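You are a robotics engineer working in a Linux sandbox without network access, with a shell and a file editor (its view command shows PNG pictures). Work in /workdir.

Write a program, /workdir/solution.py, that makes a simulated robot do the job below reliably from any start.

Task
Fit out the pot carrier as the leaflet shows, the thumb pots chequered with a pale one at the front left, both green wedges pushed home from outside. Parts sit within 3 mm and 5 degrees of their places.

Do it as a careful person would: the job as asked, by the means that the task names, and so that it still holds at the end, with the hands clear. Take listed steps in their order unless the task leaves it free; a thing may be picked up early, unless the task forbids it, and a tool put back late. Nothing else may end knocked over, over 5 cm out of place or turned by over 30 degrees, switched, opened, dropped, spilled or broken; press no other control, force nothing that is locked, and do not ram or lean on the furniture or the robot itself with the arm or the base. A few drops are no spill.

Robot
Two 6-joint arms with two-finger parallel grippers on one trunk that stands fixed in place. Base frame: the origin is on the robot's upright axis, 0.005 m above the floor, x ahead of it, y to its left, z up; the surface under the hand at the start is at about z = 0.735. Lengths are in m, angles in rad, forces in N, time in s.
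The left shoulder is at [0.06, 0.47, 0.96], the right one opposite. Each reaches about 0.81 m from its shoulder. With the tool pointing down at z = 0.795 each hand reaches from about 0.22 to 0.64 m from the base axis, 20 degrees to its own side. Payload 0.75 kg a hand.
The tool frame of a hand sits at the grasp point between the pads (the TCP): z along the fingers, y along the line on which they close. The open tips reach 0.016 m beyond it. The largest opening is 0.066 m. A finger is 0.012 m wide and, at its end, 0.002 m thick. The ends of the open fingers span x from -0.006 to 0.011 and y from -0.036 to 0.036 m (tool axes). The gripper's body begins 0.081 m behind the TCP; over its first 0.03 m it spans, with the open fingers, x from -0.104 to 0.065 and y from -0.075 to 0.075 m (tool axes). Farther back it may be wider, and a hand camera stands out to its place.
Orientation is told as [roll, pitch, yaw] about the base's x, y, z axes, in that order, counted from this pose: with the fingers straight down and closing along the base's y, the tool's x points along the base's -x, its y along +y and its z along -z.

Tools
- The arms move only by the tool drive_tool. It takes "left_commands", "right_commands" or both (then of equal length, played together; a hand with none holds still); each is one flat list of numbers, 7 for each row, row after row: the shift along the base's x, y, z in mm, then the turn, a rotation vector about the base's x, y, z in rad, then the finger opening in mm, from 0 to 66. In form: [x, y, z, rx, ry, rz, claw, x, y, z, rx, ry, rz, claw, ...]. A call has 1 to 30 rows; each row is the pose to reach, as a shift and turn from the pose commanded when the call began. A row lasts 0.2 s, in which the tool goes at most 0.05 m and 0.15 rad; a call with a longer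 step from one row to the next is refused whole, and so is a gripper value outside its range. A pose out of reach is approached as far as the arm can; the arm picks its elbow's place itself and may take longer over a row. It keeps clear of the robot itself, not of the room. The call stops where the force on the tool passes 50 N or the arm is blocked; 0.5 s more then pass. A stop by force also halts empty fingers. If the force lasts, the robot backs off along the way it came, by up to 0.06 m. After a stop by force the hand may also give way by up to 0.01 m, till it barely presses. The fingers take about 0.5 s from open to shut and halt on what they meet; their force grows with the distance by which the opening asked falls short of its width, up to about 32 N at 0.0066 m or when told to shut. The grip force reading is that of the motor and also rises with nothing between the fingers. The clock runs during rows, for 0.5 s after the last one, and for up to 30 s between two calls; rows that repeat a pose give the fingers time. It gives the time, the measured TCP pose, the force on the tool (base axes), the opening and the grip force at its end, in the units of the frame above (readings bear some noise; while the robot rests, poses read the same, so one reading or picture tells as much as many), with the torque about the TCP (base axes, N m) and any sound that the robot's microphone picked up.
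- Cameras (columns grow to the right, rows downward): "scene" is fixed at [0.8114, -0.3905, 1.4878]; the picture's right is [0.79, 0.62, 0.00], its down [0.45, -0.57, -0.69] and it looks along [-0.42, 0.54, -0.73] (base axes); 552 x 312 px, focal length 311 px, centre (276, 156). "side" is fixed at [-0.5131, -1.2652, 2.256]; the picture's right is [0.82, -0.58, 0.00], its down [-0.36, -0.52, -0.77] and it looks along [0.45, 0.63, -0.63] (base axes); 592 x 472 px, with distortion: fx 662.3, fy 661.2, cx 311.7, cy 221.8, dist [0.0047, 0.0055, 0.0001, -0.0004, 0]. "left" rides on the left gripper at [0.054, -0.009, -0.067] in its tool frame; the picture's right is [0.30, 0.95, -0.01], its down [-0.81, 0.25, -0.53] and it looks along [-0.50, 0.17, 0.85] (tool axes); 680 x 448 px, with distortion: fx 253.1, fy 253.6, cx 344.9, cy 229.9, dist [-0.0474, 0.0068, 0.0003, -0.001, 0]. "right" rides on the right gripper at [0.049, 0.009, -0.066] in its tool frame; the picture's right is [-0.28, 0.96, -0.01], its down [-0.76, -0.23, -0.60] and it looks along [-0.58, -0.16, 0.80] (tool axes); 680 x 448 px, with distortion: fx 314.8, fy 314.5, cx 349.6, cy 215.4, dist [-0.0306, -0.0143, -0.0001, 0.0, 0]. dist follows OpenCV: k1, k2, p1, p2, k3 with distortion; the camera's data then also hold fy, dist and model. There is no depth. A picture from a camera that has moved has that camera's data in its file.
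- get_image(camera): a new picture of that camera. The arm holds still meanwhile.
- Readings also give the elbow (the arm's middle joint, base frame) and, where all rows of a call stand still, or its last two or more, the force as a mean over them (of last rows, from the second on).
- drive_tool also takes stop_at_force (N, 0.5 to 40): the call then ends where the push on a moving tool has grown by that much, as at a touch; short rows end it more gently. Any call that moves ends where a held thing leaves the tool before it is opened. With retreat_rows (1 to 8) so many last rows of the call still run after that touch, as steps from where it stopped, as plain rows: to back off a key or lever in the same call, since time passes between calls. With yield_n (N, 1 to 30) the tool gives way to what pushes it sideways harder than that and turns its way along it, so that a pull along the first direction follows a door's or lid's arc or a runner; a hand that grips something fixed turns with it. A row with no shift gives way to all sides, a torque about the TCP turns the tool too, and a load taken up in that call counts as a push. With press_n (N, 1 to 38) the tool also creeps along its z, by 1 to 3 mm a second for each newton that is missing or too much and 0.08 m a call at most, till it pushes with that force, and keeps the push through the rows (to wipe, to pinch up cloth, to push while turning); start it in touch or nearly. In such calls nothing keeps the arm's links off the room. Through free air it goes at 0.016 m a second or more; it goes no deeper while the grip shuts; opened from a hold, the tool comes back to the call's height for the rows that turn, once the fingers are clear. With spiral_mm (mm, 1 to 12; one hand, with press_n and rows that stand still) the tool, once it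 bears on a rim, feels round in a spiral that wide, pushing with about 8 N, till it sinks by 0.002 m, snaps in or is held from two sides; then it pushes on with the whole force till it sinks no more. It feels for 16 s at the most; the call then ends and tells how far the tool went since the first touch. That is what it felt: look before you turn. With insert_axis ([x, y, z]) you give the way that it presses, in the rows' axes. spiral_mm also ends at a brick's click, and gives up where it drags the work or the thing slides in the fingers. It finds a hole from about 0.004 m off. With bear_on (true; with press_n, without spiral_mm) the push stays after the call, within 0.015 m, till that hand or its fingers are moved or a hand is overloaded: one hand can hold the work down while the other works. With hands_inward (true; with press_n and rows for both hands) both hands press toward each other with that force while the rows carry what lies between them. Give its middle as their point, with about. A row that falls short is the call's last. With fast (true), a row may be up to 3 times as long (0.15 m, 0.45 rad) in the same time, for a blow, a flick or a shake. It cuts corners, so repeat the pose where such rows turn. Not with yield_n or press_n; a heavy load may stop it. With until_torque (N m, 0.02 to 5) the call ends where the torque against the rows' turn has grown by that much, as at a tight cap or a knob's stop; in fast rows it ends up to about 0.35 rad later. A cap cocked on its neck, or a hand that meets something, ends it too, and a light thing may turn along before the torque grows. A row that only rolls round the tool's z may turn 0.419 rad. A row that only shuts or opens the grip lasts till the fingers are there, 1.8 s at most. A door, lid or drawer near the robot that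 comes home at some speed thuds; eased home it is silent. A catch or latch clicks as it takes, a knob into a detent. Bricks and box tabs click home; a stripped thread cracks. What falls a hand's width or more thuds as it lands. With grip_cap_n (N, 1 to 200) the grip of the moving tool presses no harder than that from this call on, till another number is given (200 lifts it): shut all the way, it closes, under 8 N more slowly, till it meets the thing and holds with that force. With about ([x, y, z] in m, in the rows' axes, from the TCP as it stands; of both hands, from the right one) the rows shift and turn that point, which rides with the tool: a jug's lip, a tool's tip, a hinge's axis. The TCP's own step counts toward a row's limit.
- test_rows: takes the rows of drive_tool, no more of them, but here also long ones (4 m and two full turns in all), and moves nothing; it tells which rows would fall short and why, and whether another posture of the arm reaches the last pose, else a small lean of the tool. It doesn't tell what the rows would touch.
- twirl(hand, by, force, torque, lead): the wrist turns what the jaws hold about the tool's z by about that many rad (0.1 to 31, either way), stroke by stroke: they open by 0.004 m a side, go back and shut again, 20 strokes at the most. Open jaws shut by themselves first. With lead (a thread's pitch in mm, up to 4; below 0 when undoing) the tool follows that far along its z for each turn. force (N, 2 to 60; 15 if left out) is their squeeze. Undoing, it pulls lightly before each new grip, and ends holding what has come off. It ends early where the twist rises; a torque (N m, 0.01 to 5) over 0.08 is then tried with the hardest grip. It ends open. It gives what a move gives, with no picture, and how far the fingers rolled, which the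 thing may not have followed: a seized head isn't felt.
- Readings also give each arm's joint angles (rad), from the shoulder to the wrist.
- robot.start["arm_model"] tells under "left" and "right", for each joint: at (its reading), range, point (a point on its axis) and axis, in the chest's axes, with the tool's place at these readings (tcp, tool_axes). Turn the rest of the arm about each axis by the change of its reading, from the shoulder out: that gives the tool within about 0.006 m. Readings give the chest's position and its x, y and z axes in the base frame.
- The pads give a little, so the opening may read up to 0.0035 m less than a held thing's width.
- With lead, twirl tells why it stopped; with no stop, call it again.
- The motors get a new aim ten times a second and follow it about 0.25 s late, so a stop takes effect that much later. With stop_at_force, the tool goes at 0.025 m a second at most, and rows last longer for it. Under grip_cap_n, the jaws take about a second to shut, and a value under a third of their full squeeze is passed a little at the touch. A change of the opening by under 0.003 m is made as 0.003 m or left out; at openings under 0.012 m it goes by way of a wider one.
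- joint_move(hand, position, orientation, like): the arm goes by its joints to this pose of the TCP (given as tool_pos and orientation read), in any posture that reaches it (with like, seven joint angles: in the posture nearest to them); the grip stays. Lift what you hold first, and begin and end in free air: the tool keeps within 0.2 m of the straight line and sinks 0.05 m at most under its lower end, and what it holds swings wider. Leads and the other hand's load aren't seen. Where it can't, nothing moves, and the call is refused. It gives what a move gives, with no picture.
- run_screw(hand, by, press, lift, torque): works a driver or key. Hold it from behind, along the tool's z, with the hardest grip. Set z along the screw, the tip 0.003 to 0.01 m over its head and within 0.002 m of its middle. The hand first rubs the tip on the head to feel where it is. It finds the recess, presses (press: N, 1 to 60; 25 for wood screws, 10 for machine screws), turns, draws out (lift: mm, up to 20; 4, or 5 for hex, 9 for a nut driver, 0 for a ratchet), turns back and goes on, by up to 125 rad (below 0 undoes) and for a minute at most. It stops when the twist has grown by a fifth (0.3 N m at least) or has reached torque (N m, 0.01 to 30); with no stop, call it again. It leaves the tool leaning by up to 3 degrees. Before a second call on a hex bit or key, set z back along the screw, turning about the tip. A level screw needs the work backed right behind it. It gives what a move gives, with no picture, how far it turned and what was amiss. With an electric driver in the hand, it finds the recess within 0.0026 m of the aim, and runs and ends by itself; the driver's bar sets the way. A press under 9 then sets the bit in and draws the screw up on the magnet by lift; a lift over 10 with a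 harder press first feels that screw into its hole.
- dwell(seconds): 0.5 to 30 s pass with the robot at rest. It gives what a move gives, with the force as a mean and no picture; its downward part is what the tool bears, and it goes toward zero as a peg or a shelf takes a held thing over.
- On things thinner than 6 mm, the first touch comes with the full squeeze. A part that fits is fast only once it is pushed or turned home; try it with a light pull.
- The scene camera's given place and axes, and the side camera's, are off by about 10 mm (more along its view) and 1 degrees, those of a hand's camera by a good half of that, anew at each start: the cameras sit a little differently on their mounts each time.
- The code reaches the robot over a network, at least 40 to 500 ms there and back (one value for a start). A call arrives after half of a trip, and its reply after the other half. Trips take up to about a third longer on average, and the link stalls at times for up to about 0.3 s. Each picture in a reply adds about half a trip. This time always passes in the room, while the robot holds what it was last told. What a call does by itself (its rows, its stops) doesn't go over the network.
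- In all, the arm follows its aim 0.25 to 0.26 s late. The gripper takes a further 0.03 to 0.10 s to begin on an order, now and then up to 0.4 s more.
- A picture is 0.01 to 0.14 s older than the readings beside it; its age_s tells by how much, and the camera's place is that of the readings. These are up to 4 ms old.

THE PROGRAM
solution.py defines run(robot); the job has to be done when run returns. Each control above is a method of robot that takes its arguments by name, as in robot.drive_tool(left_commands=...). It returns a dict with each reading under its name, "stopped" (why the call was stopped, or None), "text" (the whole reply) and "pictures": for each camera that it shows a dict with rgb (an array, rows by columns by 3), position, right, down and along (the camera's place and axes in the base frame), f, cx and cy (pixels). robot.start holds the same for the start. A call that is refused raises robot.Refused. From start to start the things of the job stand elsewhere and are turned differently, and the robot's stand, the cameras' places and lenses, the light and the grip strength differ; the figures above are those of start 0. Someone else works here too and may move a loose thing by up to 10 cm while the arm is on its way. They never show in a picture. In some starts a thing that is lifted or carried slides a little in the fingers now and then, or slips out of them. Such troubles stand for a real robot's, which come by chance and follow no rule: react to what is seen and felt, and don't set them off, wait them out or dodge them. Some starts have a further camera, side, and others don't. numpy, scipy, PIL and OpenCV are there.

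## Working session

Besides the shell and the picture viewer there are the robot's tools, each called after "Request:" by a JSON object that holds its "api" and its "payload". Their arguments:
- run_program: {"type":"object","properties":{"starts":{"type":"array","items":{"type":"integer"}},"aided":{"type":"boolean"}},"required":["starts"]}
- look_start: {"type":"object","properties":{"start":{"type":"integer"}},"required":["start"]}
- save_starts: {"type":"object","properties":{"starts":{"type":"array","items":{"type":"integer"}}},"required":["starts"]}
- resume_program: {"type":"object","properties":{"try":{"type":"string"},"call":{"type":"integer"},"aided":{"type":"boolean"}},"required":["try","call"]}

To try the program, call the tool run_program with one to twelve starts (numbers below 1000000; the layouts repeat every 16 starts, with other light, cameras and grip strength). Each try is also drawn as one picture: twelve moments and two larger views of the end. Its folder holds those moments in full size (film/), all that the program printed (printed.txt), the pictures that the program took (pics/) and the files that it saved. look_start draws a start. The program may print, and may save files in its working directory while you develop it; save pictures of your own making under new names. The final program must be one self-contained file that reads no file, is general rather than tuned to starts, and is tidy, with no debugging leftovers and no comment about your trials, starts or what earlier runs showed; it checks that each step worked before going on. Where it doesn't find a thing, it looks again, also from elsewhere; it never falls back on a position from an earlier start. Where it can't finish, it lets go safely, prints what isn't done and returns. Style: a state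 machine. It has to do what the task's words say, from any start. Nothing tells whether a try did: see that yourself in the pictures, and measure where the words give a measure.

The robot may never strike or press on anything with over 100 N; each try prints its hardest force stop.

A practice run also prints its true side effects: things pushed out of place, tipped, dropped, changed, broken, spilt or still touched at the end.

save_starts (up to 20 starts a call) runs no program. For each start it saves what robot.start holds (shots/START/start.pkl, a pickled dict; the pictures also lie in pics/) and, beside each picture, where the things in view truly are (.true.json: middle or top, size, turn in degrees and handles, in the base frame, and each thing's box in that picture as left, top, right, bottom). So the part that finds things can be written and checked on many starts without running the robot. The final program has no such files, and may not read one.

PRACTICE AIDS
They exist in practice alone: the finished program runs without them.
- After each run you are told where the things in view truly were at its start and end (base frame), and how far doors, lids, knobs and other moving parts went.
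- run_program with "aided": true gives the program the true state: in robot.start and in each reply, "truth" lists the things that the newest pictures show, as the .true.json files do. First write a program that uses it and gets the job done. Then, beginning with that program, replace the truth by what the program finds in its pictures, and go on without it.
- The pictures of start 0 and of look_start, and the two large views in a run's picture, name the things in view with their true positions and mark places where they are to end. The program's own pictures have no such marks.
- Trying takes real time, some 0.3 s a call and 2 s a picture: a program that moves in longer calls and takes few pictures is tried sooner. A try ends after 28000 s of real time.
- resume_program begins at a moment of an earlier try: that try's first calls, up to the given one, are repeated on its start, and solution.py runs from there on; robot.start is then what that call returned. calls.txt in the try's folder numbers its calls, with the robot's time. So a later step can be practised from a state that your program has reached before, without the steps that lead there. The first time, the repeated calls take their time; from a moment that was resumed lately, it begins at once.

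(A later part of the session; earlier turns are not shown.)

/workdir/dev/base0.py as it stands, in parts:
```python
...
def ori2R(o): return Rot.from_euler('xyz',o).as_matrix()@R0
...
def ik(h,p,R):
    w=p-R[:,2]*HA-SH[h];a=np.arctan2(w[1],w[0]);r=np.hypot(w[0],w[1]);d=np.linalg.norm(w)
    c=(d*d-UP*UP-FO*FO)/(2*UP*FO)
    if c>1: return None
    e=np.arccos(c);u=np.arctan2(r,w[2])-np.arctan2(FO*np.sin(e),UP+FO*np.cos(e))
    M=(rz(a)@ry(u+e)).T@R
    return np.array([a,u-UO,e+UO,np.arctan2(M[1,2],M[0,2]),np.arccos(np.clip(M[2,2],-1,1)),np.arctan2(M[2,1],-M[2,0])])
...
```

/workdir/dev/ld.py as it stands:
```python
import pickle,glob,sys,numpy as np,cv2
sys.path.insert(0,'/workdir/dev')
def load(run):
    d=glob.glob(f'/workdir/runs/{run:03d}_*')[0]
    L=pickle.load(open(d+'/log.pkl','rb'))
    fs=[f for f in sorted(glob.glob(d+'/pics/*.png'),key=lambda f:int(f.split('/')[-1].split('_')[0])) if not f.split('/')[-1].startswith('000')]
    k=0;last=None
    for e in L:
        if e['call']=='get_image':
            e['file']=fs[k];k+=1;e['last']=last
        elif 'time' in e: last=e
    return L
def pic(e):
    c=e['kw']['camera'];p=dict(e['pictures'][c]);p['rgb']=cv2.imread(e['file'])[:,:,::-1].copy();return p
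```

View /workdir/v/b.png

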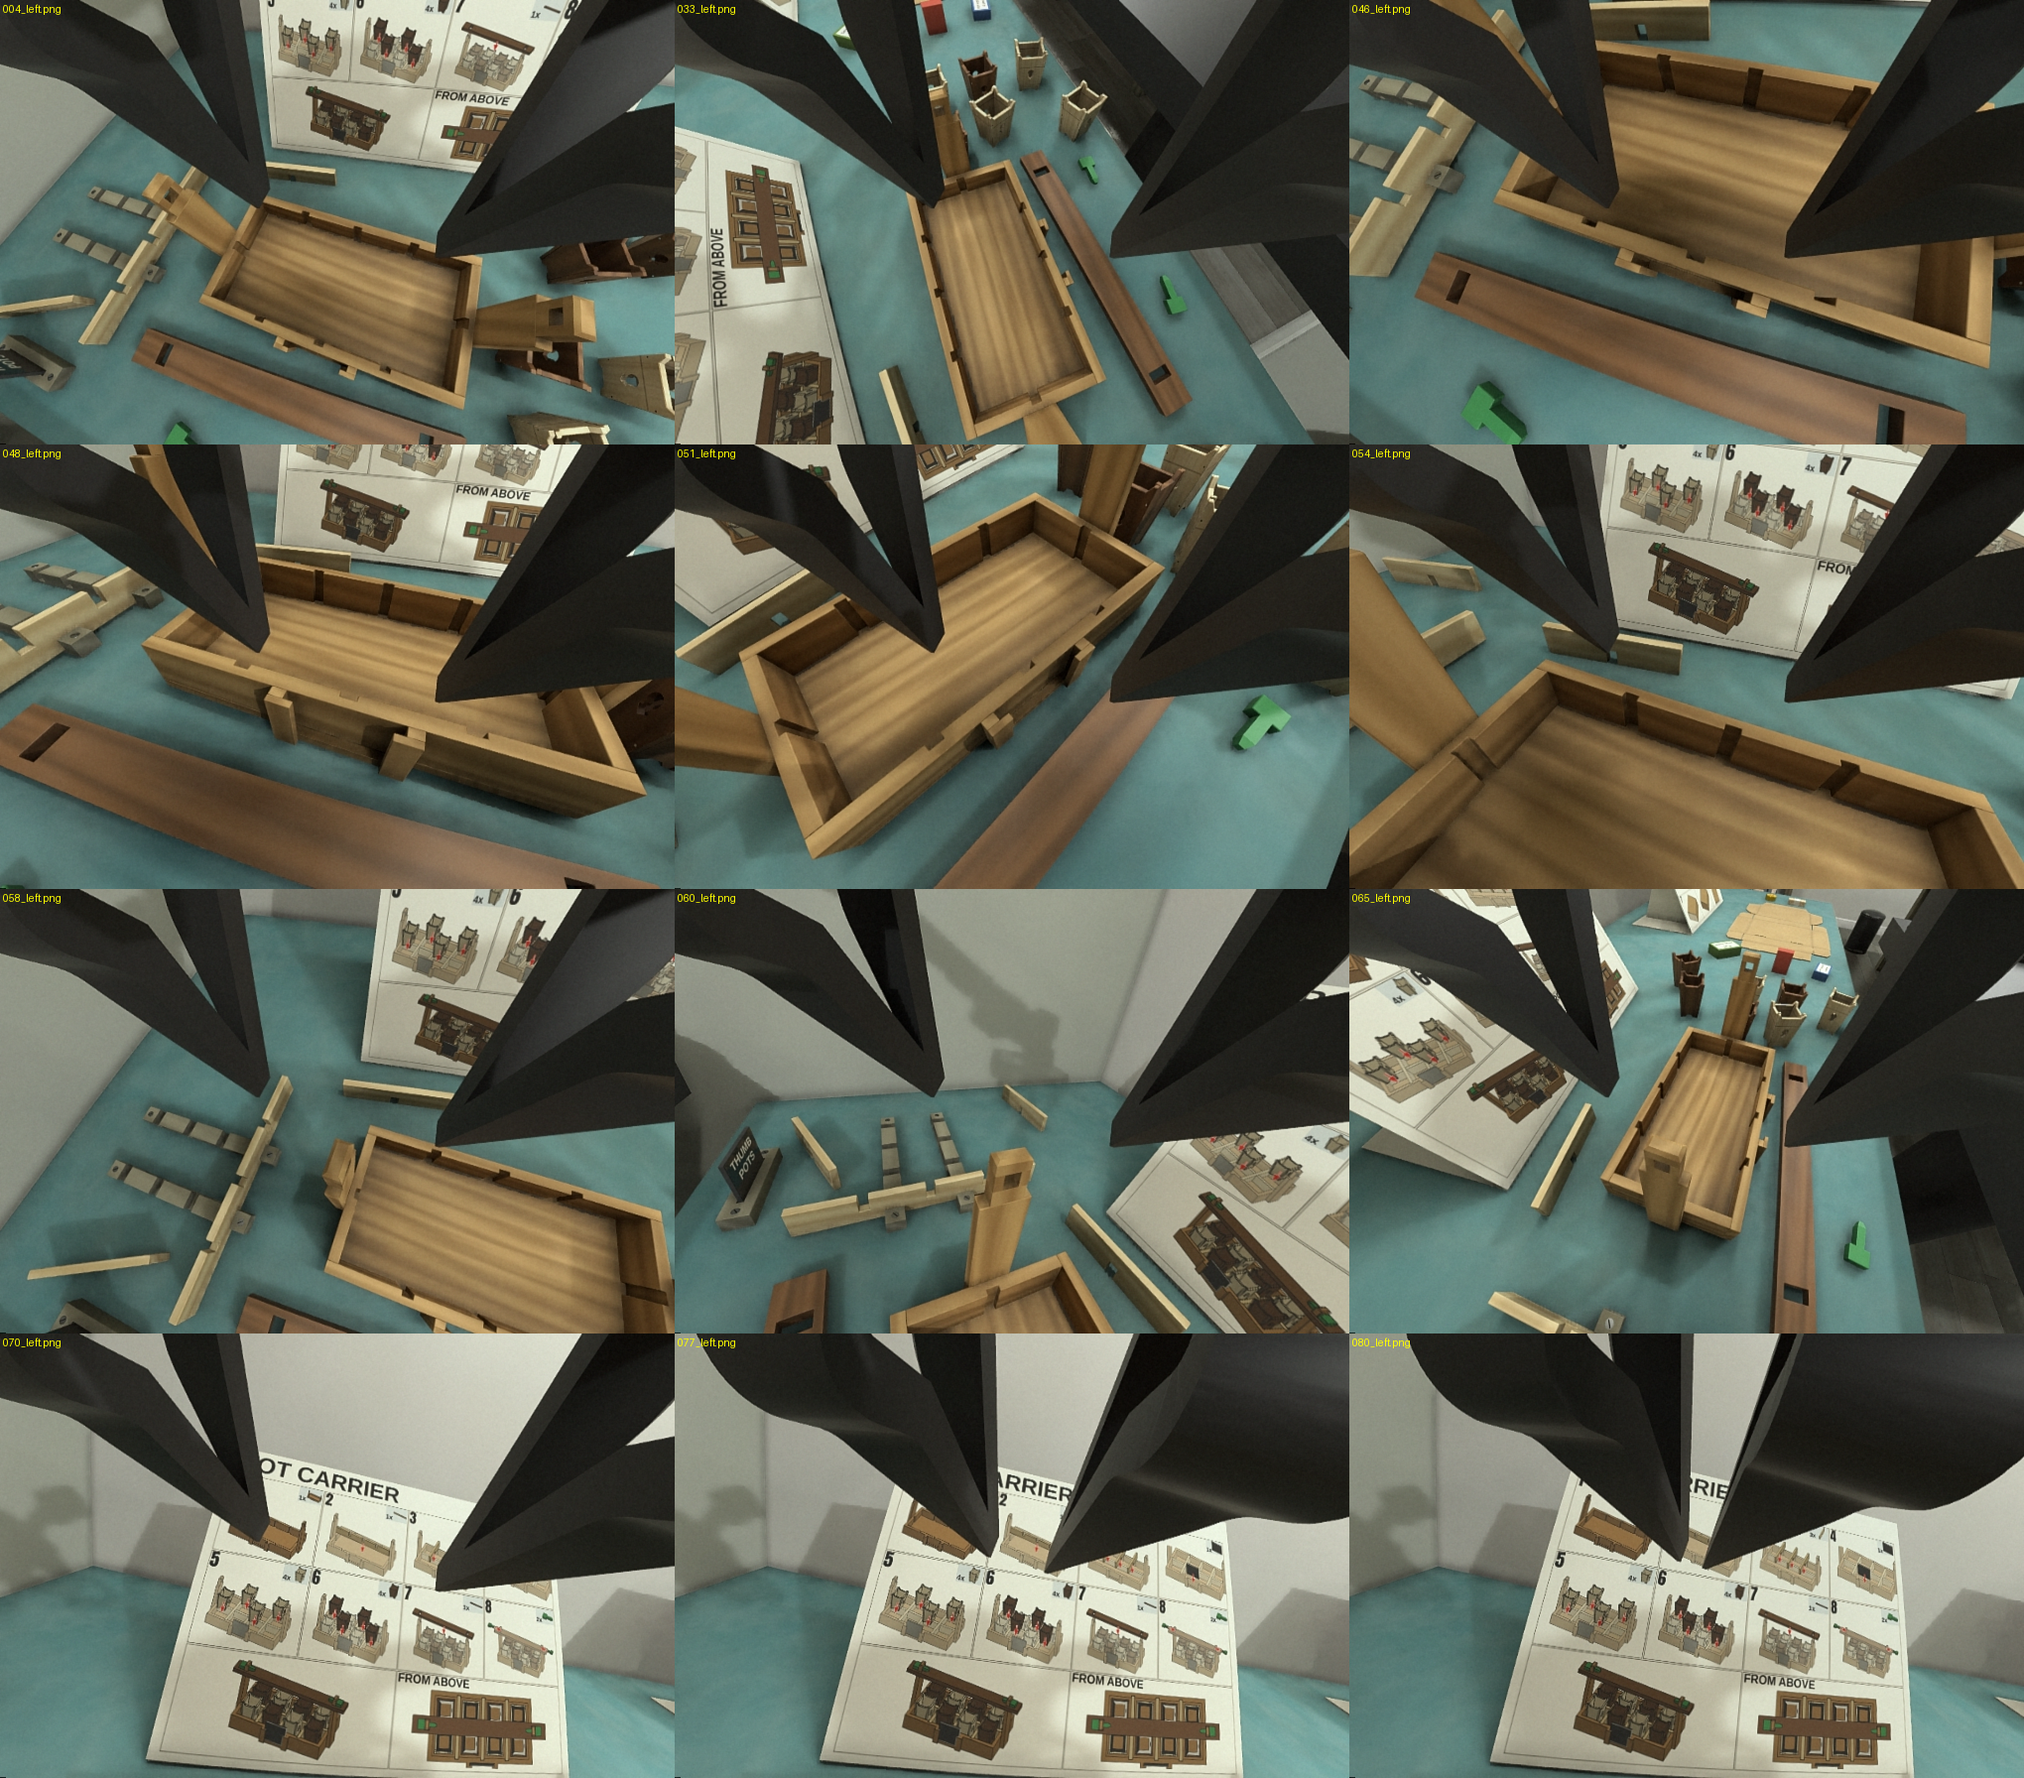

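```bash
cd /workdir; mkdir -p src; cat > src/a_geom.py <<'E'
"""Fits out the pot carrier: dividers, sign, thumb pots, handle and wedges.

Every part has a solid model. The hand cameras fit the edges of these models to
their pictures, which tells where the parts are and where the hands truly are.
A state machine takes the leaflet's steps in order and checks each by sight.
Lengths are in m, except in the drawings of the parts, which are in mm.
"""
import itertools

import cv2
import numpy as np
from scipy import ndimage
from scipy.optimize import least_squares
from scipy.spatial import ConvexHull
from scipy.spatial.transform import Rotation

MM = 0.001
DEG = np.pi / 180
HANDS = ("left", "right")
UP = np.array([0.0, 0.0, 1.0])


# ---------------------------------------------------------------- geometry

def rot_x(a):
    c, s = np.cos(a), np.sin(a)
    return np.array([[1.0, 0, 0], [0, c, -s], [0, s, c]])


def rot_y(a):
    c, s = np.cos(a), np.sin(a)
    return np.array([[c, 0, s], [0, 1.0, 0], [-s, 0, c]])


def rot_z(a):
    c, s = np.cos(a), np.sin(a)
    return np.array([[c, -s, 0], [s, c, 0], [0, 0, 1.0]])


def rot_exp(v):
    return cv2.Rodrigues(np.asarray(v, float))[0]


def rot_log(rot):
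    v = np.array([rot[2, 1] - rot[1, 2], rot[0, 2] - rot[2, 0], rot[1, 0] - rot[0, 1]]) / 2
    s, c = np.linalg.norm(v), (np.trace(rot) - 1) / 2
    if c < -0.99:
        return Rotation.from_matrix(rot).as_rotvec()
    return v if s < 1e-9 else v * np.arctan2(s, c) / s


def pose(place=(0, 0, 0), rot=None):
    out = np.eye(4)
    out[:3, 3] = place
    if rot is not None:
        out[:3, :3] = rot
    return out


def flat_pose(x, y, z, yaw):
    return pose((x, y, z), rot_z(yaw))


def inv(a):
    return pose(-a[:3, :3].T @ a[:3, 3], a[:3, :3].T)


def apply(a, points):
    return np.asarray(points) @ a[:3, :3].T + a[:3, 3]


def shifted(a, by):
    return pose(a[:3, 3] + by, a[:3, :3])


def nudged(a, step):
    """The pose after a shift and a turn, both in its own axes."""
    return a @ pose(step[:3], rot_exp(step[3:]))


def offset(a, b):
    """The shift and turn, in a's axes, that lead from a to b."""
    d = inv(a) @ b
    return np.r_[d[:3, 3], rot_log(d[:3, :3])]


def between(a, b, share):
    return nudged(a, offset(a, b) * share)


def yaw_of(a):
    return np.arctan2(a[1, 0], a[0, 0])


def tilt_of(a):
    return np.arccos(np.clip(a[2, 2], -1, 1))


def wrap(angle, period=2 * np.pi):
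    return (angle + period / 2) % period - period / 2


def unit(v):
    v = np.asarray(v, float)
    return v / (np.linalg.norm(v, axis=-1, keepdims=True) + 1e-12)


def skew(v):
    return np.array([[0, -v[2], v[1]], [v[2], 0, -v[0]], [-v[1], v[0], 0.0]])


def adjoint(a):
    """Carries a small step made in a's own axes over to the outer axes."""
    out = np.zeros((6, 6))
    out[:3, :3] = out[3:, 3:] = a[:3, :3]
    out[:3, 3:] = skew(a[:3, 3]) @ a[:3, :3]
    return out


class Solid:
    """A union of convex pieces, with points along the edges that it shows."""

    def __init__(self, pieces, spacing=1.0):
        self.pieces = [np.asarray(p, float) * MM for p in pieces]
        self.corners = np.concatenate(self.pieces)
        self.low, self.high = self.corners.min(0), self.corners.max(0)
        self.middle = (self.low + self.high) / 2
        self.radius = np.linalg.norm(self.corners - self.middle, axis=1).max()
        faces = [self._faces(p) for p in self.pieces]
        most = max(len(f) for f in faces)
        self.planes = np.array([np.r_[f, np.repeat(f[:1], most - len(f), 0)] for f in faces])
        self._trace_edges(faces, spacing * MM)

    @staticmethod
    def _faces(corners):
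        kept = []
        for plane in ConvexHull(corners).equations:
            if not any(plane[:3] @ other[:3] > 0.99999 for other in kept):
                kept.append(plane)
        return np.array(kept)

    def _trace_edges(self, faces, spacing):
        ends, shares, ranks, first = [], [], [], 0
        for corners, planes in zip(self.pieces, faces):
            on = np.abs(corners @ planes[:, :3].T + planes[:, 3]) < 2e-5
            for i, j in itertools.combinations(range(len(corners)), 2):
                length = np.linalg.norm(corners[i] - corners[j])
                if (on[i] & on[j]).sum() >= 2 and length > 1e-4:
                    n = max(1, int(round(length / spacing)))
                    ends += [(first + i, first + j)] * n
                    shares += list((np.arange(n) + 0.5) / n)
                    ranks += list(((np.arange(n) - n // 2) * 0.618034 + 0.3 / n) % 1)
            first += len(corners)
        ends, shares = np.array(ends), np.array(shares)[:, None]
        a, b = self.corners[ends[:, 0]], self.corners[ends[:, 1]]
        points, along = a + (b - a) * shares, unit(b - a)
        u = unit(np.cross(along, [0.53, 0.37, 0.76]))
        v = np.cross(along, u)
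        ring = np.array([np.cos(t) * u + np.sin(t) * v for t in np.arange(24) * np.pi / 12])
        filled = np.array([self.depth(points + r * 0.15 * MM) > -1e-8 for r in ring])
        count = filled.sum(0)
        keep = (count != 12) & (count < 22)
        self.points, self.along = points[keep], along[keep]
        self.outward = unit((ring * ~filled[..., None]).sum(0))[keep]
        self.rank, self.hollow = np.array(ranks)[keep], count[keep] > 12
        self.ends, self.shares = ends[keep], shares[keep]

    def depth(self, points):
        """How deep each point lies in the solid; below zero outside."""
        flat = self.planes.reshape(-1, 4)
        d = (flat[:, :3] @ points.T + flat[:, 3:]).reshape(*self.planes.shape[:2], -1)
        return -d.max(1).min(0)

    def hit(self, eye, points, grown=0.0):
        """The share of the way from the eye to each point at which it enters the solid."""
        out = np.full(len(points), np.inf)
        rays, to_middle = points - eye, self.middle - eye
        reach = self.radius + 3 * grown
        near = to_middle @ to_middle - (unit(rays) @ to_middle) ** 2 < reach ** 2
        if near.any():
            flat = self.planes.reshape(-1, 4).astype(np.float32)
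            shape = (*self.planes.shape[:2], -1)
            start = (flat[:, :3] @ eye + flat[:, 3] - grown).astype(np.float32).reshape(shape)
            slope = (flat[:, :3] @ rays[near].T.astype(np.float32)).reshape(shape)
            slope[slope == 0] = 1e-12
            t = -start / slope
            enter = np.where(slope < 0, t, 0).max(1)
            leave = np.where(slope > 0, t, np.inf).min(1)
            out[near] = np.where((enter < leave) & (leave > 0), enter, np.inf).min(0)
        return out


def box(x0, x1, y0, y1, z0, z1):
    return list(itertools.product((x0, x1), (y0, y1), (z0, z1)))


def layer(x0, x1, y0, y1, z):
    return list(itertools.product((x0, x1), (y0, y1), (z,)))


def mirrored(pieces, axis):
    sign = np.where(np.arange(3) == axis, -1, 1)
    return list(pieces) + [np.asarray(p) * sign for p in pieces]
E
cat > dev/mfit.py <<'E'
import sys;sys.path.insert(0,'/workdir/src');sys.path.insert(0,'/workdir/dev')
from a_geom import *
from ld import *
np.set_printoptions(suppress=True,linewidth=200)
class V:
    def __init__(s,p):
        s.rgb=p['rgb'];s.f=np.array([p['f'],p.get('fy',p['f'])]);s.c=np.array([p['cx'],p['cy']])-.5*0;s.k=np.array(p.get('dist',np.zeros(5)))
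        R=np.array([p['right'],p['down'],p['along']]).T;u,_,vt=np.linalg.svd(R)
        s.T0=pose(p['position'],u@vt);s.T=s.T0.copy()
        s.L=np.log(cv2.GaussianBlur(s.rgb.astype(np.float32),(0,0),.6)+25)
        s.mask=np.zeros(s.rgb.shape[:2],bool)
    def pc(s,P):
        z=np.maximum(P[...,2],1e-3);x=np.clip(P[...,0]/z,-1.8,1.8);y=np.clip(P[...,1]/z,-1.3,1.3);r=x*x+y*y;k=s.k
        g=1+k[0]*r+k[1]*r*r
        return np.stack([x*g+2*k[2]*x*y+k[3]*(r+2*x*x),y*g+k[2]*(r+2*y*y)+2*k[3]*x*y],-1)*s.f+s.c
    def proj(s,P,T=None): return s.pc(apply(inv(s.T if T is None else T),P))
def visible(v,S,T,px=3,occ=()):
    eye=apply(inv(T),v.T[:3,3]);W=apply(T,S.points)
    uv=v.proj(W);t=v.proj(apply(T,S.points+S.along*1e-3))-uv;l=np.linalg.norm(t,axis=1)
    ok=(uv[:,0]>6)&(uv[:,0]<673)&(uv[:,1]>6)&(uv[:,1]<441)&(S.rank<l/px)&(apply(inv(v.T),W)[:,2]>.02)
    i=np.where(ok)[0];i=i[~v.mask[uv[i,1].astype(int),uv[i,0].astype(int)]]
    i=i[S.hit(eye,S.points[i]+S.outward[i]*1e-4)>1]
    for S2,T2 in occ: i=i[S2.hit(apply(inv(T2),v.T[:3,3]),apply(inv(T2),W[i]))>1]
    t=t[i]/l[i,None];return i,uv[i],np.c_[-t[:,1],t[:,0]]
def prof(v,uv,n,r,st=.5):
    o=np.arange(-r-1,r+1.01,st);t=np.c_[n[:,1],-n[:,0]];acc=0
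    for a in(-1,0,1):
        q=((uv+a*t)[:,None]+n[:,None]*o[:,None]).astype(np.float32)
        acc=acc+cv2.remap(v.L,q[...,0],q[...,1],cv2.INTER_CUBIC,borderMode=cv2.BORDER_REPLICATE)/3
    g=np.linalg.norm(acc[:,2:]-acc[:,:-2],axis=2)/(2*st);return o[1:-1],g
def meas(v,uv,n,r):
    o,g=prof(v,uv,n,r)
    pk=(g[:,1:-1]>=g[:,:-2])&(g[:,1:-1]>g[:,2:])
    sc=np.where(pk,np.minimum(g[:,1:-1],.25),0)*np.exp(-.5*(o[1:-1]/(r*.6))**2)
    j=sc.argmax(1)+1;k=np.arange(len(j));a,b,c=g[k,j-1],g[k,j],g[k,j+1]
    d=o[j]+.5*np.clip(.5*(a-c)/(a-2*b+c-1e-9),-1,1)
    return d,np.clip((b-.05)/.15,0,1)*(sc.max(1)>0)
def coarse(v,S,T,rng=7):
    i,uv,n=visible(v,S,T,8);W=apply(T,S.points[i])
    Lb=cv2.GaussianBlur(v.L,(0,0),1);gx=cv2.Sobel(Lb,-1,1,0)/8;gy=cv2.Sobel(Lb,-1,0,1)/8
    M=[]
    for b in range(12):
        a=b*np.pi/12;m=np.linalg.norm(gx*np.cos(a)+gy*np.sin(a),axis=2)-np.linalg.norm(-gx*np.sin(a)+gy*np.cos(a),axis=2)
        M.append(cv2.GaussianBlur(cv2.dilate(np.clip(m,0,.12).astype(np.float32),np.ones((3,3))),(0,0),2))
    M=np.array(M);b=np.round(np.arctan2(n[:,1],n[:,0])/np.pi*12).astype(int)%12;best=[]
    for rzz in np.arange(-6,6.1,1.5):
      for ax in np.arange(-rng,rng+.1,.7):
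        for ay in np.arange(-rng,rng+.1,.7):
            Tc=nudged(v.T,np.r_[0,0,0,ax*DEG,ay*DEG,rzz*DEG]);q=v.proj(W,Tc).round().astype(int)
            best.append((M[b,q[:,1].clip(0,447),q[:,0].clip(0,679)].mean(),Tc))
    v.T=max(best,key=lambda x:x[0])[1]
def bundle(views,build,par,free,T,radii=(6,4,3,2,2),occ=(),fixcam=False,sig=3.):
    for r in radii:
        pcs=build(par);S=Solid(pcs);dC=[]
        for k in free:
            p2=dict(par);p2[k]+=.01;dC.append((np.concatenate([np.asarray(p,float) for p in build(p2)])*MM-S.corners)/.01)
        nf=len(free);N=nf+6*len(views);H=np.zeros((N,N));g=np.zeros(N);H[:nf,:nf]+=np.eye(nf)/sig**2
        for a,v in enumerate(views):
            i,uv,n=visible(v,S,T,occ=occ);idx=np.r_[np.arange(nf),nf+6*a+np.arange(6)]
            H[idx[nf:],idx[nf:]]+=1e14 if fixcam else 1e3
            if len(i)==0: continue
            d,w=meas(v,uv,n,r);w=w/(1+(d/(r*.3))**2)**2
            P=S.points[i];J=[]
            for D in dC:
                dp=D[S.ends[i,0]]*(1-S.shares[i])+D[S.ends[i,1]]*S.shares[i]
                J.append(((v.proj(apply(T,P+dp*.01))-uv)*n).sum(1)/.01)
            for k in range(6): J.append(((v.proj(apply(T,P),nudged(v.T,np.eye(6)[k]*1e-5))-uv)*n).sum(1)/1e-5)
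            J=np.array(J).T;H[np.ix_(idx,idx)]+=J.T@(J*w[:,None]);g[idx]+=J.T@(w*d)
            v.q=(len(i),round(float(np.mean((abs(d)<.7)&(w>.1))),2),round(float(np.sqrt((w*d*d).sum()/w.sum())),2))
        x=np.linalg.solve(H,g)
        for k,dx in zip(free,x): par[k]+=dx
        for a,v in enumerate(views): v.T=nudged(v.T,x[nf+6*a:nf+6*a+6])
    return dict(zip(free,np.sqrt(np.diag(np.linalg.inv(H)))[:nf]))
def overlay(v,items,sc=2,crop=None):
    im=cv2.resize(v.rgb,None,fx=sc,fy=sc,interpolation=cv2.INTER_CUBIC)
    for S,T in items:
        i,uv,n=visible(v,S,T,1,occ=[x for x in items if x[1] is not T])
        for p in (uv+.5)*sc-.5: im[int(round(p[1])),int(round(p[0]))]=(255,0,255);im[int(round(p[1]))+1,int(round(p[0]))]=(255,0,255)
    if crop is not None:
        x,y,w,h=crop;x=int(np.clip(x-w//2,0,680-w));y=int(np.clip(y-h//2,0,448-h));im=im[y*sc:(y+h)*sc,x*sc:(x+w)*sc]
    return im[::-1,::-1]
def grid(ims,cols,out):
    ims=list(ims)
    while len(ims)%cols: ims.append(np.zeros_like(ims[0]))
    cv2.imwrite(out,np.vstack([np.hstack(ims[i:i+cols]) for i in range(0,len(ims),cols)])[:,:,::-1])
def fingermask(views):
    a=np.array([v.rgb.max(2) for v in views]);m=(np.percentile(a,75,axis=0)<70).astype(np.uint8)
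    m=cv2.morphologyEx(m,cv2.MORPH_OPEN,np.ones((3,3)))
    return cv2.dilate(m,np.ones((11,11)))>0
E
cat > dev/car1.py <<'E'
from mfit import *
S0=.979
def carrier(p):
    g=type('P',(),p);P=[box(-g.L,g.L,-g.W,g.W,0,g.fl)]
    q=[box(0,g.L,g.w+g.gd,g.W,g.fl,g.h),box(g.l+g.gd,g.L,0,g.w+g.gd,g.fl,g.h),
       box(g.gw,g.pit-g.gw,g.w,g.w+g.gd,g.fl,g.h),box(g.pit+g.gw,g.l+g.gd,g.w,g.w+g.gd,g.fl,g.h),box(g.l,g.l+g.gd,g.gw2,g.w,g.fl,g.h),
       box(g.L,g.pL,0,g.pw,0,g.sh),box(g.t0,g.t1,0,g.tw,g.sh,g.h0),box(g.t0,g.t1,g.hw,g.tw,g.h0,g.h1),
       box(g.t0,g.t1,0,g.tw,g.h1,g.ch)+layer(g.t0+g.cx,g.t1-g.cx,0,g.tw-g.cy,g.top)]
    P+=mirrored(mirrored(q,0),1)
    P+=mirrored([box(g.s1,g.s2,-g.W-g.sd,-g.W,g.sb,g.st),box(g.s0,g.s2,-g.W-g.sD,-g.W-g.sd,g.sb,g.st)],0)
    return [np.array(x)*S0 for x in P]
par=dict(L=130,W=68,fl=8,h=40,w=58,l=120,gd=4,gw=4.8,gw2=4.8,pit=62,pL=140,pw=17,sh=122,t0=130.01,t1=139.99,tw=11,h0=134,h1=144,hw=5,ch=152,cx=1.5,cy=1.5,top=156.5,s0=25,s1=31,s2=35,sd=5,sD=8.5,sb=2,st=39.9)
if __name__=='__main__':
    L=load(3);E=[e for e in L if 'file' in e and e['tag']!='finger'];views=[V(pic(e)) for e in E]
    m=fingermask(views[:25]);T=flat_pose(.472+.004,.152,.735,-90*DEG);S=Solid(carrier(par))
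    for v in views[:26]:
        v.mask=m;coarse(v,S,T);bundle([v],carrier,par,[],T,(8,6,6,4,4,3));print(v.q,end='')
    pickle.dump([v.T for v in views[:26]],open('/tmp/T.pkl','wb'))
    grid([overlay(views[i],[(S,T)],1) for i in (0,12,18,22)],2,'v/a.png')
E
time python3 dev/car1.py
```

```text
(1231, 0.65, 0.42)(971, 0.72, 0.38)(799, 0.51, 0.44)(1029, 0.7, 0.4)(917, 0.65, 0.44)(946, 0.79, 0.38)(895, 0.82, 0.36)(1092, 0.6, 0.44)(924, 0.76, 0.38)(906, 0.72, 0.39)(947, 0.75, 0.36)(1058, 0.76, 0.38)(883, 0.82, 0.34)(1250, 0.66, 0.41)(1235, 0.58, 0.43)(971, 0.8, 0.35)(823, 0.82, 0.31)(1130, 0.44, 0.42)(1149, 0.39, 0.43)(1450, 0.42, 0.51)(1068, 0.56, 0.35)(954, 0.68, 0.41)(486, 0.59, 0.43)(606, 0.69, 0.38)(1016, 0.68, 0.42)(1014, 0.72, 0.42)
real	1m16.529s
user	1m54.191s
sys	0m22.686s
```

View /workdir/v/a.png

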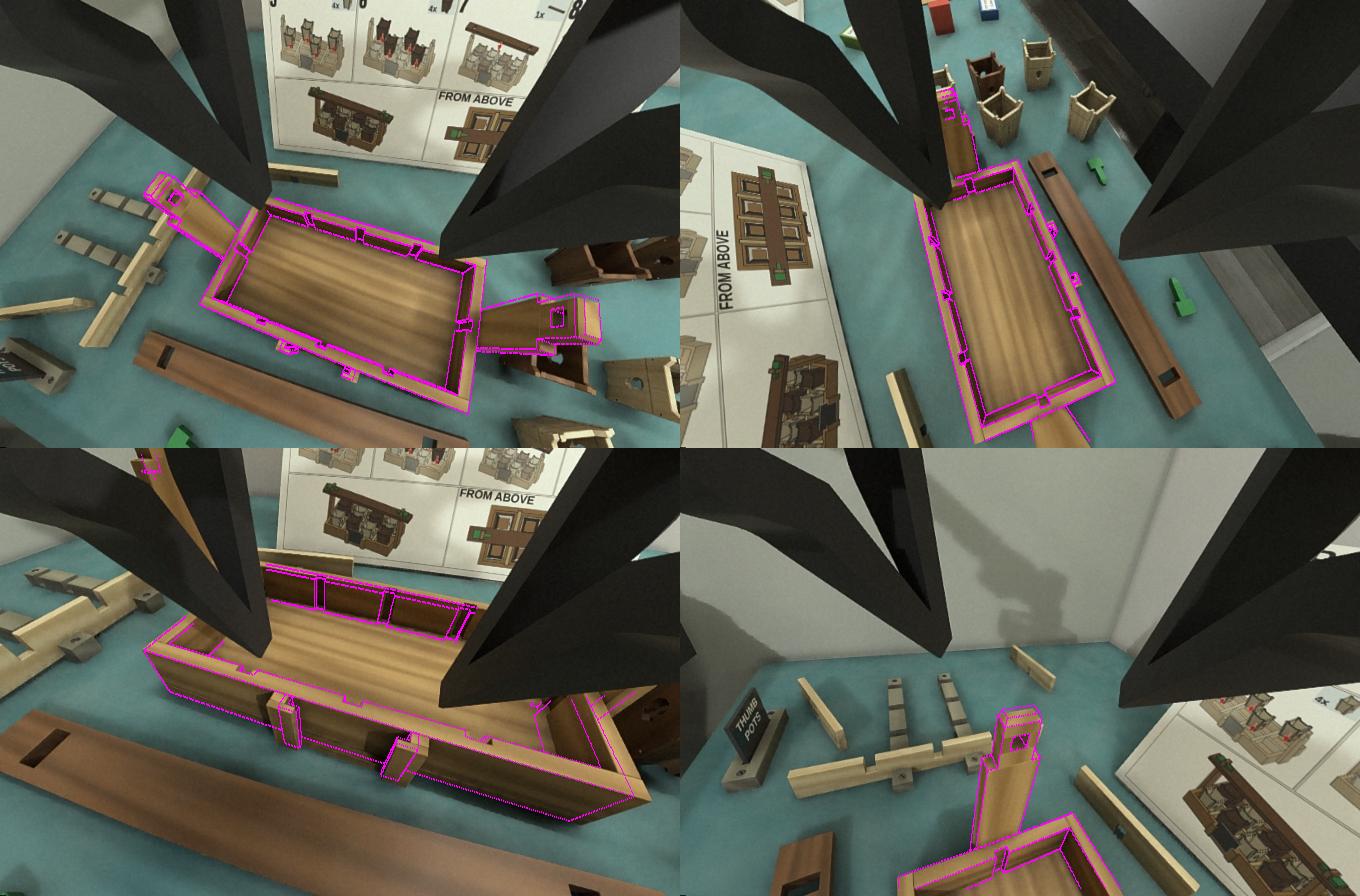

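```bash
cd /workdir; export OMP_NUM_THREADS=1 OPENBLAS_NUM_THREADS=1; cat > dev/car2.py <<'E'
from car1 import *
L=load(3);E=[e for e in L if 'file' in e and e['tag']!='finger'];views=[V(pic(e)) for e in E][:26]
m=fingermask(views[:25]);T=flat_pose(.472+.004,.152,.735,-90*DEG)
for v,t in zip(views,pickle.load(open('/tmp/T.pkl','rb'))): v.T=t;v.mask=m
par.update(s0=26,s1=31,s2=36,hw=5.5,h0=133,h1=145)
free=[k for k in par if k not in('L',)]
good=[v for i,v in enumerate(views) if i not in(2,17,18,19)]
bundle(good,carrier,par,free,T,(5,4,4,3,3,2))
bad=[views[i] for i in (2,17,18,19)]
bundle(bad,carrier,par,[],T,(30,25,20,15,12,8,6,4,3))
sd=bundle(views,carrier,par,free,T,(5,4,3,3,2,2,2,2))
print({k:(round(float(par[k]),2),round(float(sd[k]),2)) for k in free});print([v.q[1] for v in views],[v.q[2] for v in views])
pickle.dump(([v.T for v in views],par),open('/tmp/T2.pkl','wb'))
S=Solid(carrier(par));ims=[]
for i,P in ((18,(30,-72,30)),(19,(-30,-72,30)),(22,(-135,0,140)),(0,(135,0,135)),(20,(0,60,30))):
    v=views[i];c=v.proj(apply(T,np.array(P)*S0*MM));ims.append(np.vstack([overlay(v,[],4,(*c,80,80)),overlay(v,[(S,T)],4,(*c,80,80))]))
grid(ims,5,'v/a.png')
E
time python3 dev/car2.py
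```

```text
{'W': (67.72, 0.02), 'fl': (7.86, 0.15), 'h': (39.17, 0.15), 'w': (58.25, 0.02), 'l': (120.49, 0.03), 'gd': (3.93, 0.04), 'gw': (4.63, 0.03), 'gw2': (4.73, 0.04), 'pit': (62.17, 0.04), 'pL': (139.6, 0.06), 'pw': (15.91, 0.03), 'sh': (124.89, 0.18), 't0': (129.77, 0.06), 't1': (139.87, 0.07), 'tw': (10.0, 0.03), 'h0': (136.7, 0.21), 'h1': (147.48, 0.21), 'hw': (4.62, 0.06), 'ch': (154.54, 0.18), 'cx': (1.86, 0.06), 'cy': (-0.04, 0.08), 'top': (156.79, 0.18), 's0': (25.23, 0.07), 's1': (30.8, 0.09), 's2': (39.14, 0.06), 'sd': (5.41, 0.07), 'sD': (9.55, 0.05), 'sb': (-0.03, 0.33), 'st': (39.35, 0.19)}
[0.85, 0.89, 0.89, 0.87, 0.87, 0.86, 0.91, 0.88, 0.91, 0.87, 0.87, 0.88, 0.9, 0.89, 0.83, 0.87, 0.92, 0.89, 0.86, 0.87, 0.56, 0.88, 0.83, 0.81, 0.87, 0.9] [0.2, 0.21, 0.22, 0.2, 0.18, 0.18, 0.18, 0.19, 0.19, 0.22, 0.23, 0.18, 0.17, 0.18, 0.22, 0.19, 0.19, 0.21, 0.22, 0.22, 0.32, 0.19, 0.2, 0.27, 0.21, 0.2]
real	0m17.108s
user	0m13.529s
sys	0m3.583s
```

View /workdir/v/a.png

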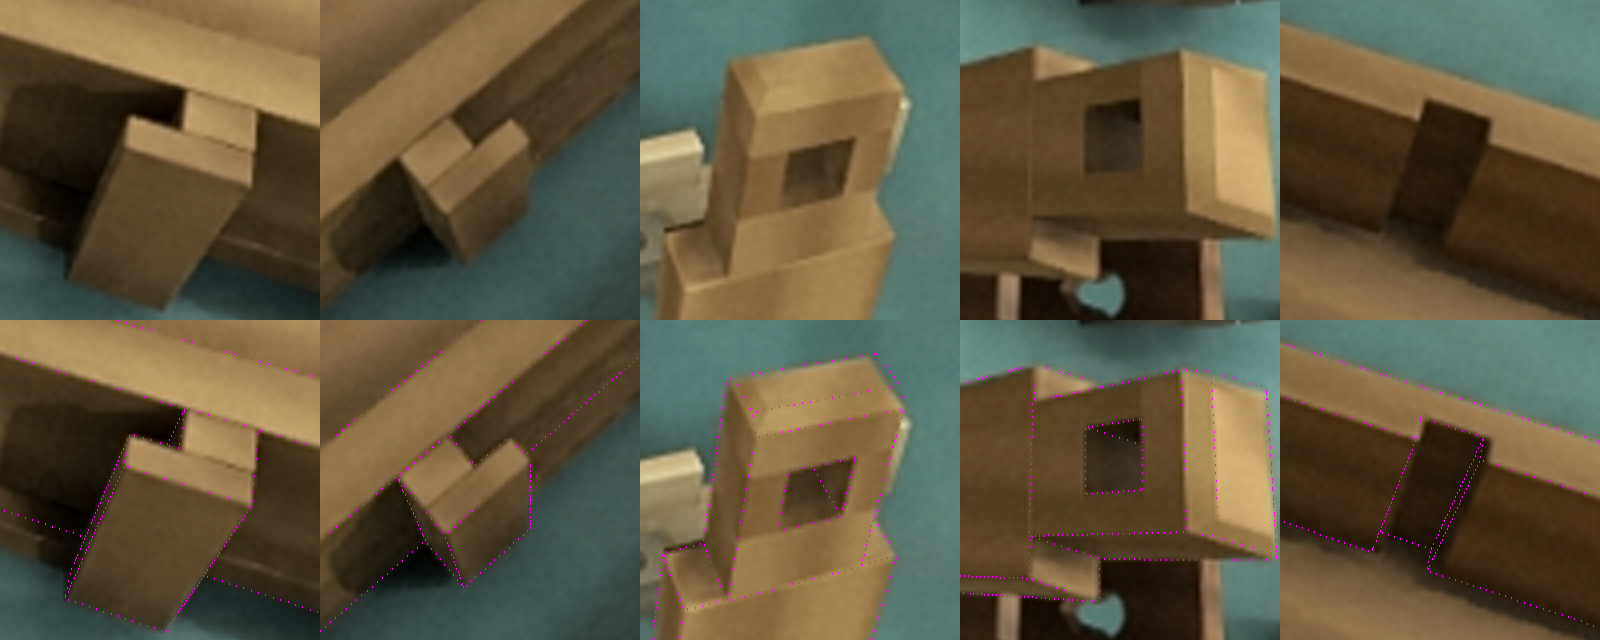

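```bash
cd /workdir; echo 'export OMP_NUM_THREADS=1 OPENBLAS_NUM_THREADS=1' > env.sh; . env.sh; python3 - <<'E'
s=open('dev/mfit.py').read()
s=s.replace("s.mask=np.zeros","s.F=cv2.GaussianBlur(s.rgb.astype(np.float32),(0,0),.5);s.mask=np.zeros")
s=s.replace("cv2.remap(v.L,","cv2.remap(v.F,").replace("axis=2)/(2*st);return","axis=2)/(2*st)/(acc.mean((1,2))[:,None]+25);return")
open('dev/mfit.py','w').write(s)
E
cat > dev/car3.py <<'E'
from car1 import *
import base0 as B
L=load(3);E=[e for e in L if 'file' in e and e['tag']!='finger'];views=[V(pic(e)) for e in E]
m=fingermask(views[:25]);T=flat_pose(.472+.004,.152,.735,-90*DEG)
Ts,par=pickle.load(open('/tmp/T2.pkl','rb'));par['cy']=1.8
for i,v in enumerate(views):
    v.mask=m;v.T=Ts[i] if i<26 else v.T0@inv(views[25].T0)@Ts[25]
free=[k for k in par if k not in('pit',)];par['pit']=62
bundle(views[26:]+[views[20]],carrier,par,[],T,(20,15,10,8,6,4,3))
sd=bundle(views,carrier,par,free,T,(4,3,3,2,2,2,2,2))
print({k:round(float(par[k]),2) for k in free});print([v.q[1] for v in views])
pickle.dump(([v.T for v in views],par),open('dev/T3.pkl','wb'))
for e,v in zip(E,views):
    Tt=pose(e['last']['left_tool_pos'],B.ori2R(e['last']['left_orientation']));X=inv(Tt)@v.T0;Tr=v.T@inv(X)
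    print(e['tag'][:5].ljust(5),B.ik('left',Tt[:3,3],Tt[:3,:3]).round(2),((Tr-Tt)[:3,3]*1000).round(1),(rot_log(Tr[:3,:3]@Tt[:3,:3].T)/DEG).round(2))
E
time python3 dev/car3.py
```

```text
{'L': 129.5, 'W': 67.41, 'fl': 7.68, 'h': 39.29, 'w': 58.19, 'l': 120.22, 'gd': 3.91, 'gw': 4.73, 'gw2': 4.76, 'pL': 139.18, 'pw': 15.8, 'sh': 124.84, 't0': 129.4, 't1': 139.42, 'tw': 10.04, 'h0': 136.37, 'h1': 147.27, 'hw': 4.67, 'ch': 154.35, 'cx': 1.88, 'cy': 1.97, 'top': 156.53, 's0': 25.15, 's1': 30.88, 's2': 38.97, 'sd': 5.66, 'sD': 9.54, 'sb': -0.38, 'st': 39.44}
[0.84, 0.91, 0.92, 0.9, 0.86, 0.87, 0.92, 0.89, 0.92, 0.88, 0.87, 0.88, 0.89, 0.88, 0.85, 0.87, 0.92, 0.93, 0.89, 0.89, 0.62, 0.89, 0.88, 0.83, 0.88, 0.91, 0.91, 0.89, 0.89, 0.93, 0.92, 0.9, 0.9, 0.9, 0.9, 0.91, 0.91, 0.91, 0.9, 0.91, 0.9, 0.91, 0.89, 0.91, 0.91, 0.91, 0.9, 0.91, 0.91]
car   [-0.65  0.75  0.77 -0.07  1.71 -0.66] [ 4.9  0.3 -4.3] [ 1.59 -0.23  2.26]
car   [-0.87  0.32  1.45  0.18  1.24 -0.91] [ 6.6  0.4 -2.2] [ 0.64 -0.43  1.92]
car   [-1.27  0.08  1.87  0.63  1.09 -1.53] [ 7.4 -1.1  0.7] [-0.46 -0.97  1.46]
car   [-0.91  0.54  1.08  0.25  1.5  -1.45] [ 5.8  2.8 -1.7] [ 0.56 -0.99  2.14]
car   [-0.75  0.75  0.71  0.08  1.7  -1.78] [ 3.1  4.2 -2.9] [ 1.13 -0.8   2.37]
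car   [-0.61  0.65  0.92 -0.08  1.54 -2.17] [ 0.5  5.  -4.6] [ 1.37 -0.41  2.21]
car   [-0.51  0.87  0.51 -0.27  1.85 -1.28] [ 3.1  2.4 -5.4] [1.82 0.23 2.3 ]
car   [-0.41  0.77  0.8  -0.39  1.75 -0.42] [ 3.4 -1.8 -5.7] [2.23 0.74 1.87]
car   [-0.75  0.18  1.65  0.05  1.11 -0.24] [ 5.2 -2.4 -2.8] [1.01 0.05 1.89]
car   [-0.53  0.03  1.81 -0.19  1.04  0.59] [ 2.2 -4.4 -2.9] [1.24 0.78 1.74]
car   [-0.43  0.25  1.46 -0.23  1.36  1.18] [-0.3 -4.5 -3.2] [1.77 0.71 1.88]
car   [-0.76  0.74  0.8   0.13  1.76  0.84] [ 0.5 -3.6 -4.1] [ 1.75 -0.79  2.32]
car   [-0.7   0.57  1.06  0.11  1.56  1.57] [-2.1 -2.5 -3.7] [ 1.77 -0.68  2.21]
car   [-0.72  0.46  1.32  0.16  1.3   2.2 ] [-3.1  0.2 -4. ] [ 1.38 -0.84  2.05]
car   [-0.6   0.69  0.88 -0.01  1.62  2.54] [-4.4  0.6 -3.3] [ 1.93 -0.65  2.17]
car   [-0.7   0.6   0.95  0.08  1.7   1.06] [-0.1 -3.9 -3.8] [ 1.89 -0.58  2.29]
car   [-0.7   0.74  0.55 -0.03  1.96 -0.18] [ 4.  -2.4 -4.3] [ 1.71 -0.29  2.56]
holde [-0.64  0.8   1.15 -0.17  1.43 -0.6 ] [ 3.9  1.3 -5.3] [ 1.85 -0.11  1.72]
holde [-0.82  0.5   1.69  0.23  0.83 -0.96] [ 6.1  0.2 -2.7] [ 0.54 -0.32  1.51]
holde [-0.72  0.56  1.54 -0.01  1.08  0.33] [ 2.7 -2.8 -4.4] [ 1.48 -0.1   1.67]
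groov [-0.64  0.62  1.42  0.24  0.85 -0.78] [2.2 2.2 0.3] [-1.24 -1.36  0.28]
post  [-0.39  0.5   1.26 -0.05  1.49 -0.39] [ 4.5  0.4 -3.2] [1.63 0.14 1.98]
post  [-0.68  0.35  1.59  0.53  1.24 -1.73] [5.8 4.2 1.1] [ 0.34 -1.43  1.52]
post  [-0.71  0.02  2.27  1.3   0.53 -1.77] [ 7.  -2.7  3. ] [-0.71 -0.41  0.89]
post  [-0.37  0.32  1.54 -0.16  1.25  1.24] [-0.4 -4.2 -3. ] [1.74 0.58 1.83]
ramp0 [-0.53  0.55  1.16 -0.11  1.61 -0.56] [ 4.8  1.  -4.3] [1.79 0.03 2.01]
ramp0 [-0.56  0.55  1.16 -0.11  1.61 -0.56] [ 5.   0.8 -4.3] [1.85 0.07 2.  ]
ramp0 [-0.59  0.55  1.16 -0.11  1.61 -0.56] [ 4.8  0.3 -4.3] [1.91 0.02 2.  ]
ramp0 [-0.56  0.55  1.16 -0.11  1.61 -0.56] [ 4.8  0.9 -4.3] [1.85 0.05 2.01]
ramp1 [-0.56  0.57  1.15 -0.11  1.61 -0.56] [ 5.2  0.8 -4.3] [1.88 0.14 1.96]
ramp1 [-0.56  0.57  1.15 -0.11  1.61 -0.56] [ 5.   0.9 -4.4] [1.86 0.09 1.95]
ramp1 [-0.56  0.55  1.15 -0.11  1.61 -0.56] [ 4.8  0.6 -4.3] [ 1.84 -0.01  2.01]
ramp1 [-0.56  0.55  1.15 -0.11  1.61 -0.56] [ 4.8  0.7 -4.4] [1.85 0.03 2.01]
ramp2 [-0.56  0.55  1.18 -0.11  1.61 -0.55] [ 4.9  1.  -4.4] [1.87 0.04 1.97]
ramp2 [-0.56  0.55  1.15 -0.11  1.61 -0.56] [ 4.8  0.7 -4.2] [1.84 0.04 1.98]
ramp2 [-0.56  0.55  1.12 -0.11  1.61 -0.56] [ 4.6  0.5 -4.2] [ 1.8  -0.    2.04]
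ramp2 [-0.56  0.55  1.15 -0.11  1.61 -0.56] [ 4.9  0.7 -4.4] [1.8  0.04 2.01]
ramp3 [-0.56  0.55  1.15 -0.03  1.61 -0.56] [ 5.   1.1 -3.9] [ 1.65 -0.18  2.08]
ramp3 [-0.56  0.55  1.15 -0.11  1.61 -0.56] [ 5.   0.9 -4.1] [1.83 0.05 2.02]
ramp3 [-0.56  0.55  1.15 -0.18  1.6  -0.56] [ 4.3  0.6 -4.7] [1.89 0.1  1.95]
ramp3 [-0.56  0.55  1.15 -0.11  1.61 -0.56] [ 4.8  1.  -4.3] [1.85 0.03 1.99]
ramp4 [-0.56  0.55  1.15 -0.11  1.65 -0.56] [ 4.8  1.  -4.2] [ 1.87 -0.03  1.98]
ramp4 [-0.56  0.55  1.15 -0.11  1.61 -0.56] [ 5.   0.7 -4.4] [1.85 0.07 2.  ]
ramp4 [-0.56  0.55  1.15 -0.11  1.56 -0.56] [ 4.7  0.4 -4.1] [1.77 0.04 2.02]
ramp4 [-0.56  0.55  1.15 -0.11  1.61 -0.56] [ 5.1  0.7 -4.1] [1.85 0.05 1.98]
ramp5 [-0.56  0.55  1.15 -0.11  1.61 -0.48] [ 4.6  0.5 -4.6] [1.86 0.03 2.  ]
ramp5 [-0.56  0.55  1.15 -0.11  1.61 -0.55] [ 5.   0.7 -4.3] [1.84 0.05 1.99]
ramp5 [-0.56  0.55  1.15 -0.11  1.61 -0.63] [ 4.8  1.3 -4.6] [1.77 0.   2.02]
ramp5 [-0.56  0.55  1.15 -0.11  1.61 -0.56] [ 5.1  0.7 -4.1] [1.86 0.06 1.99]
real	0m14.537s
user	0m12.043s
sys	0m2.447s
```

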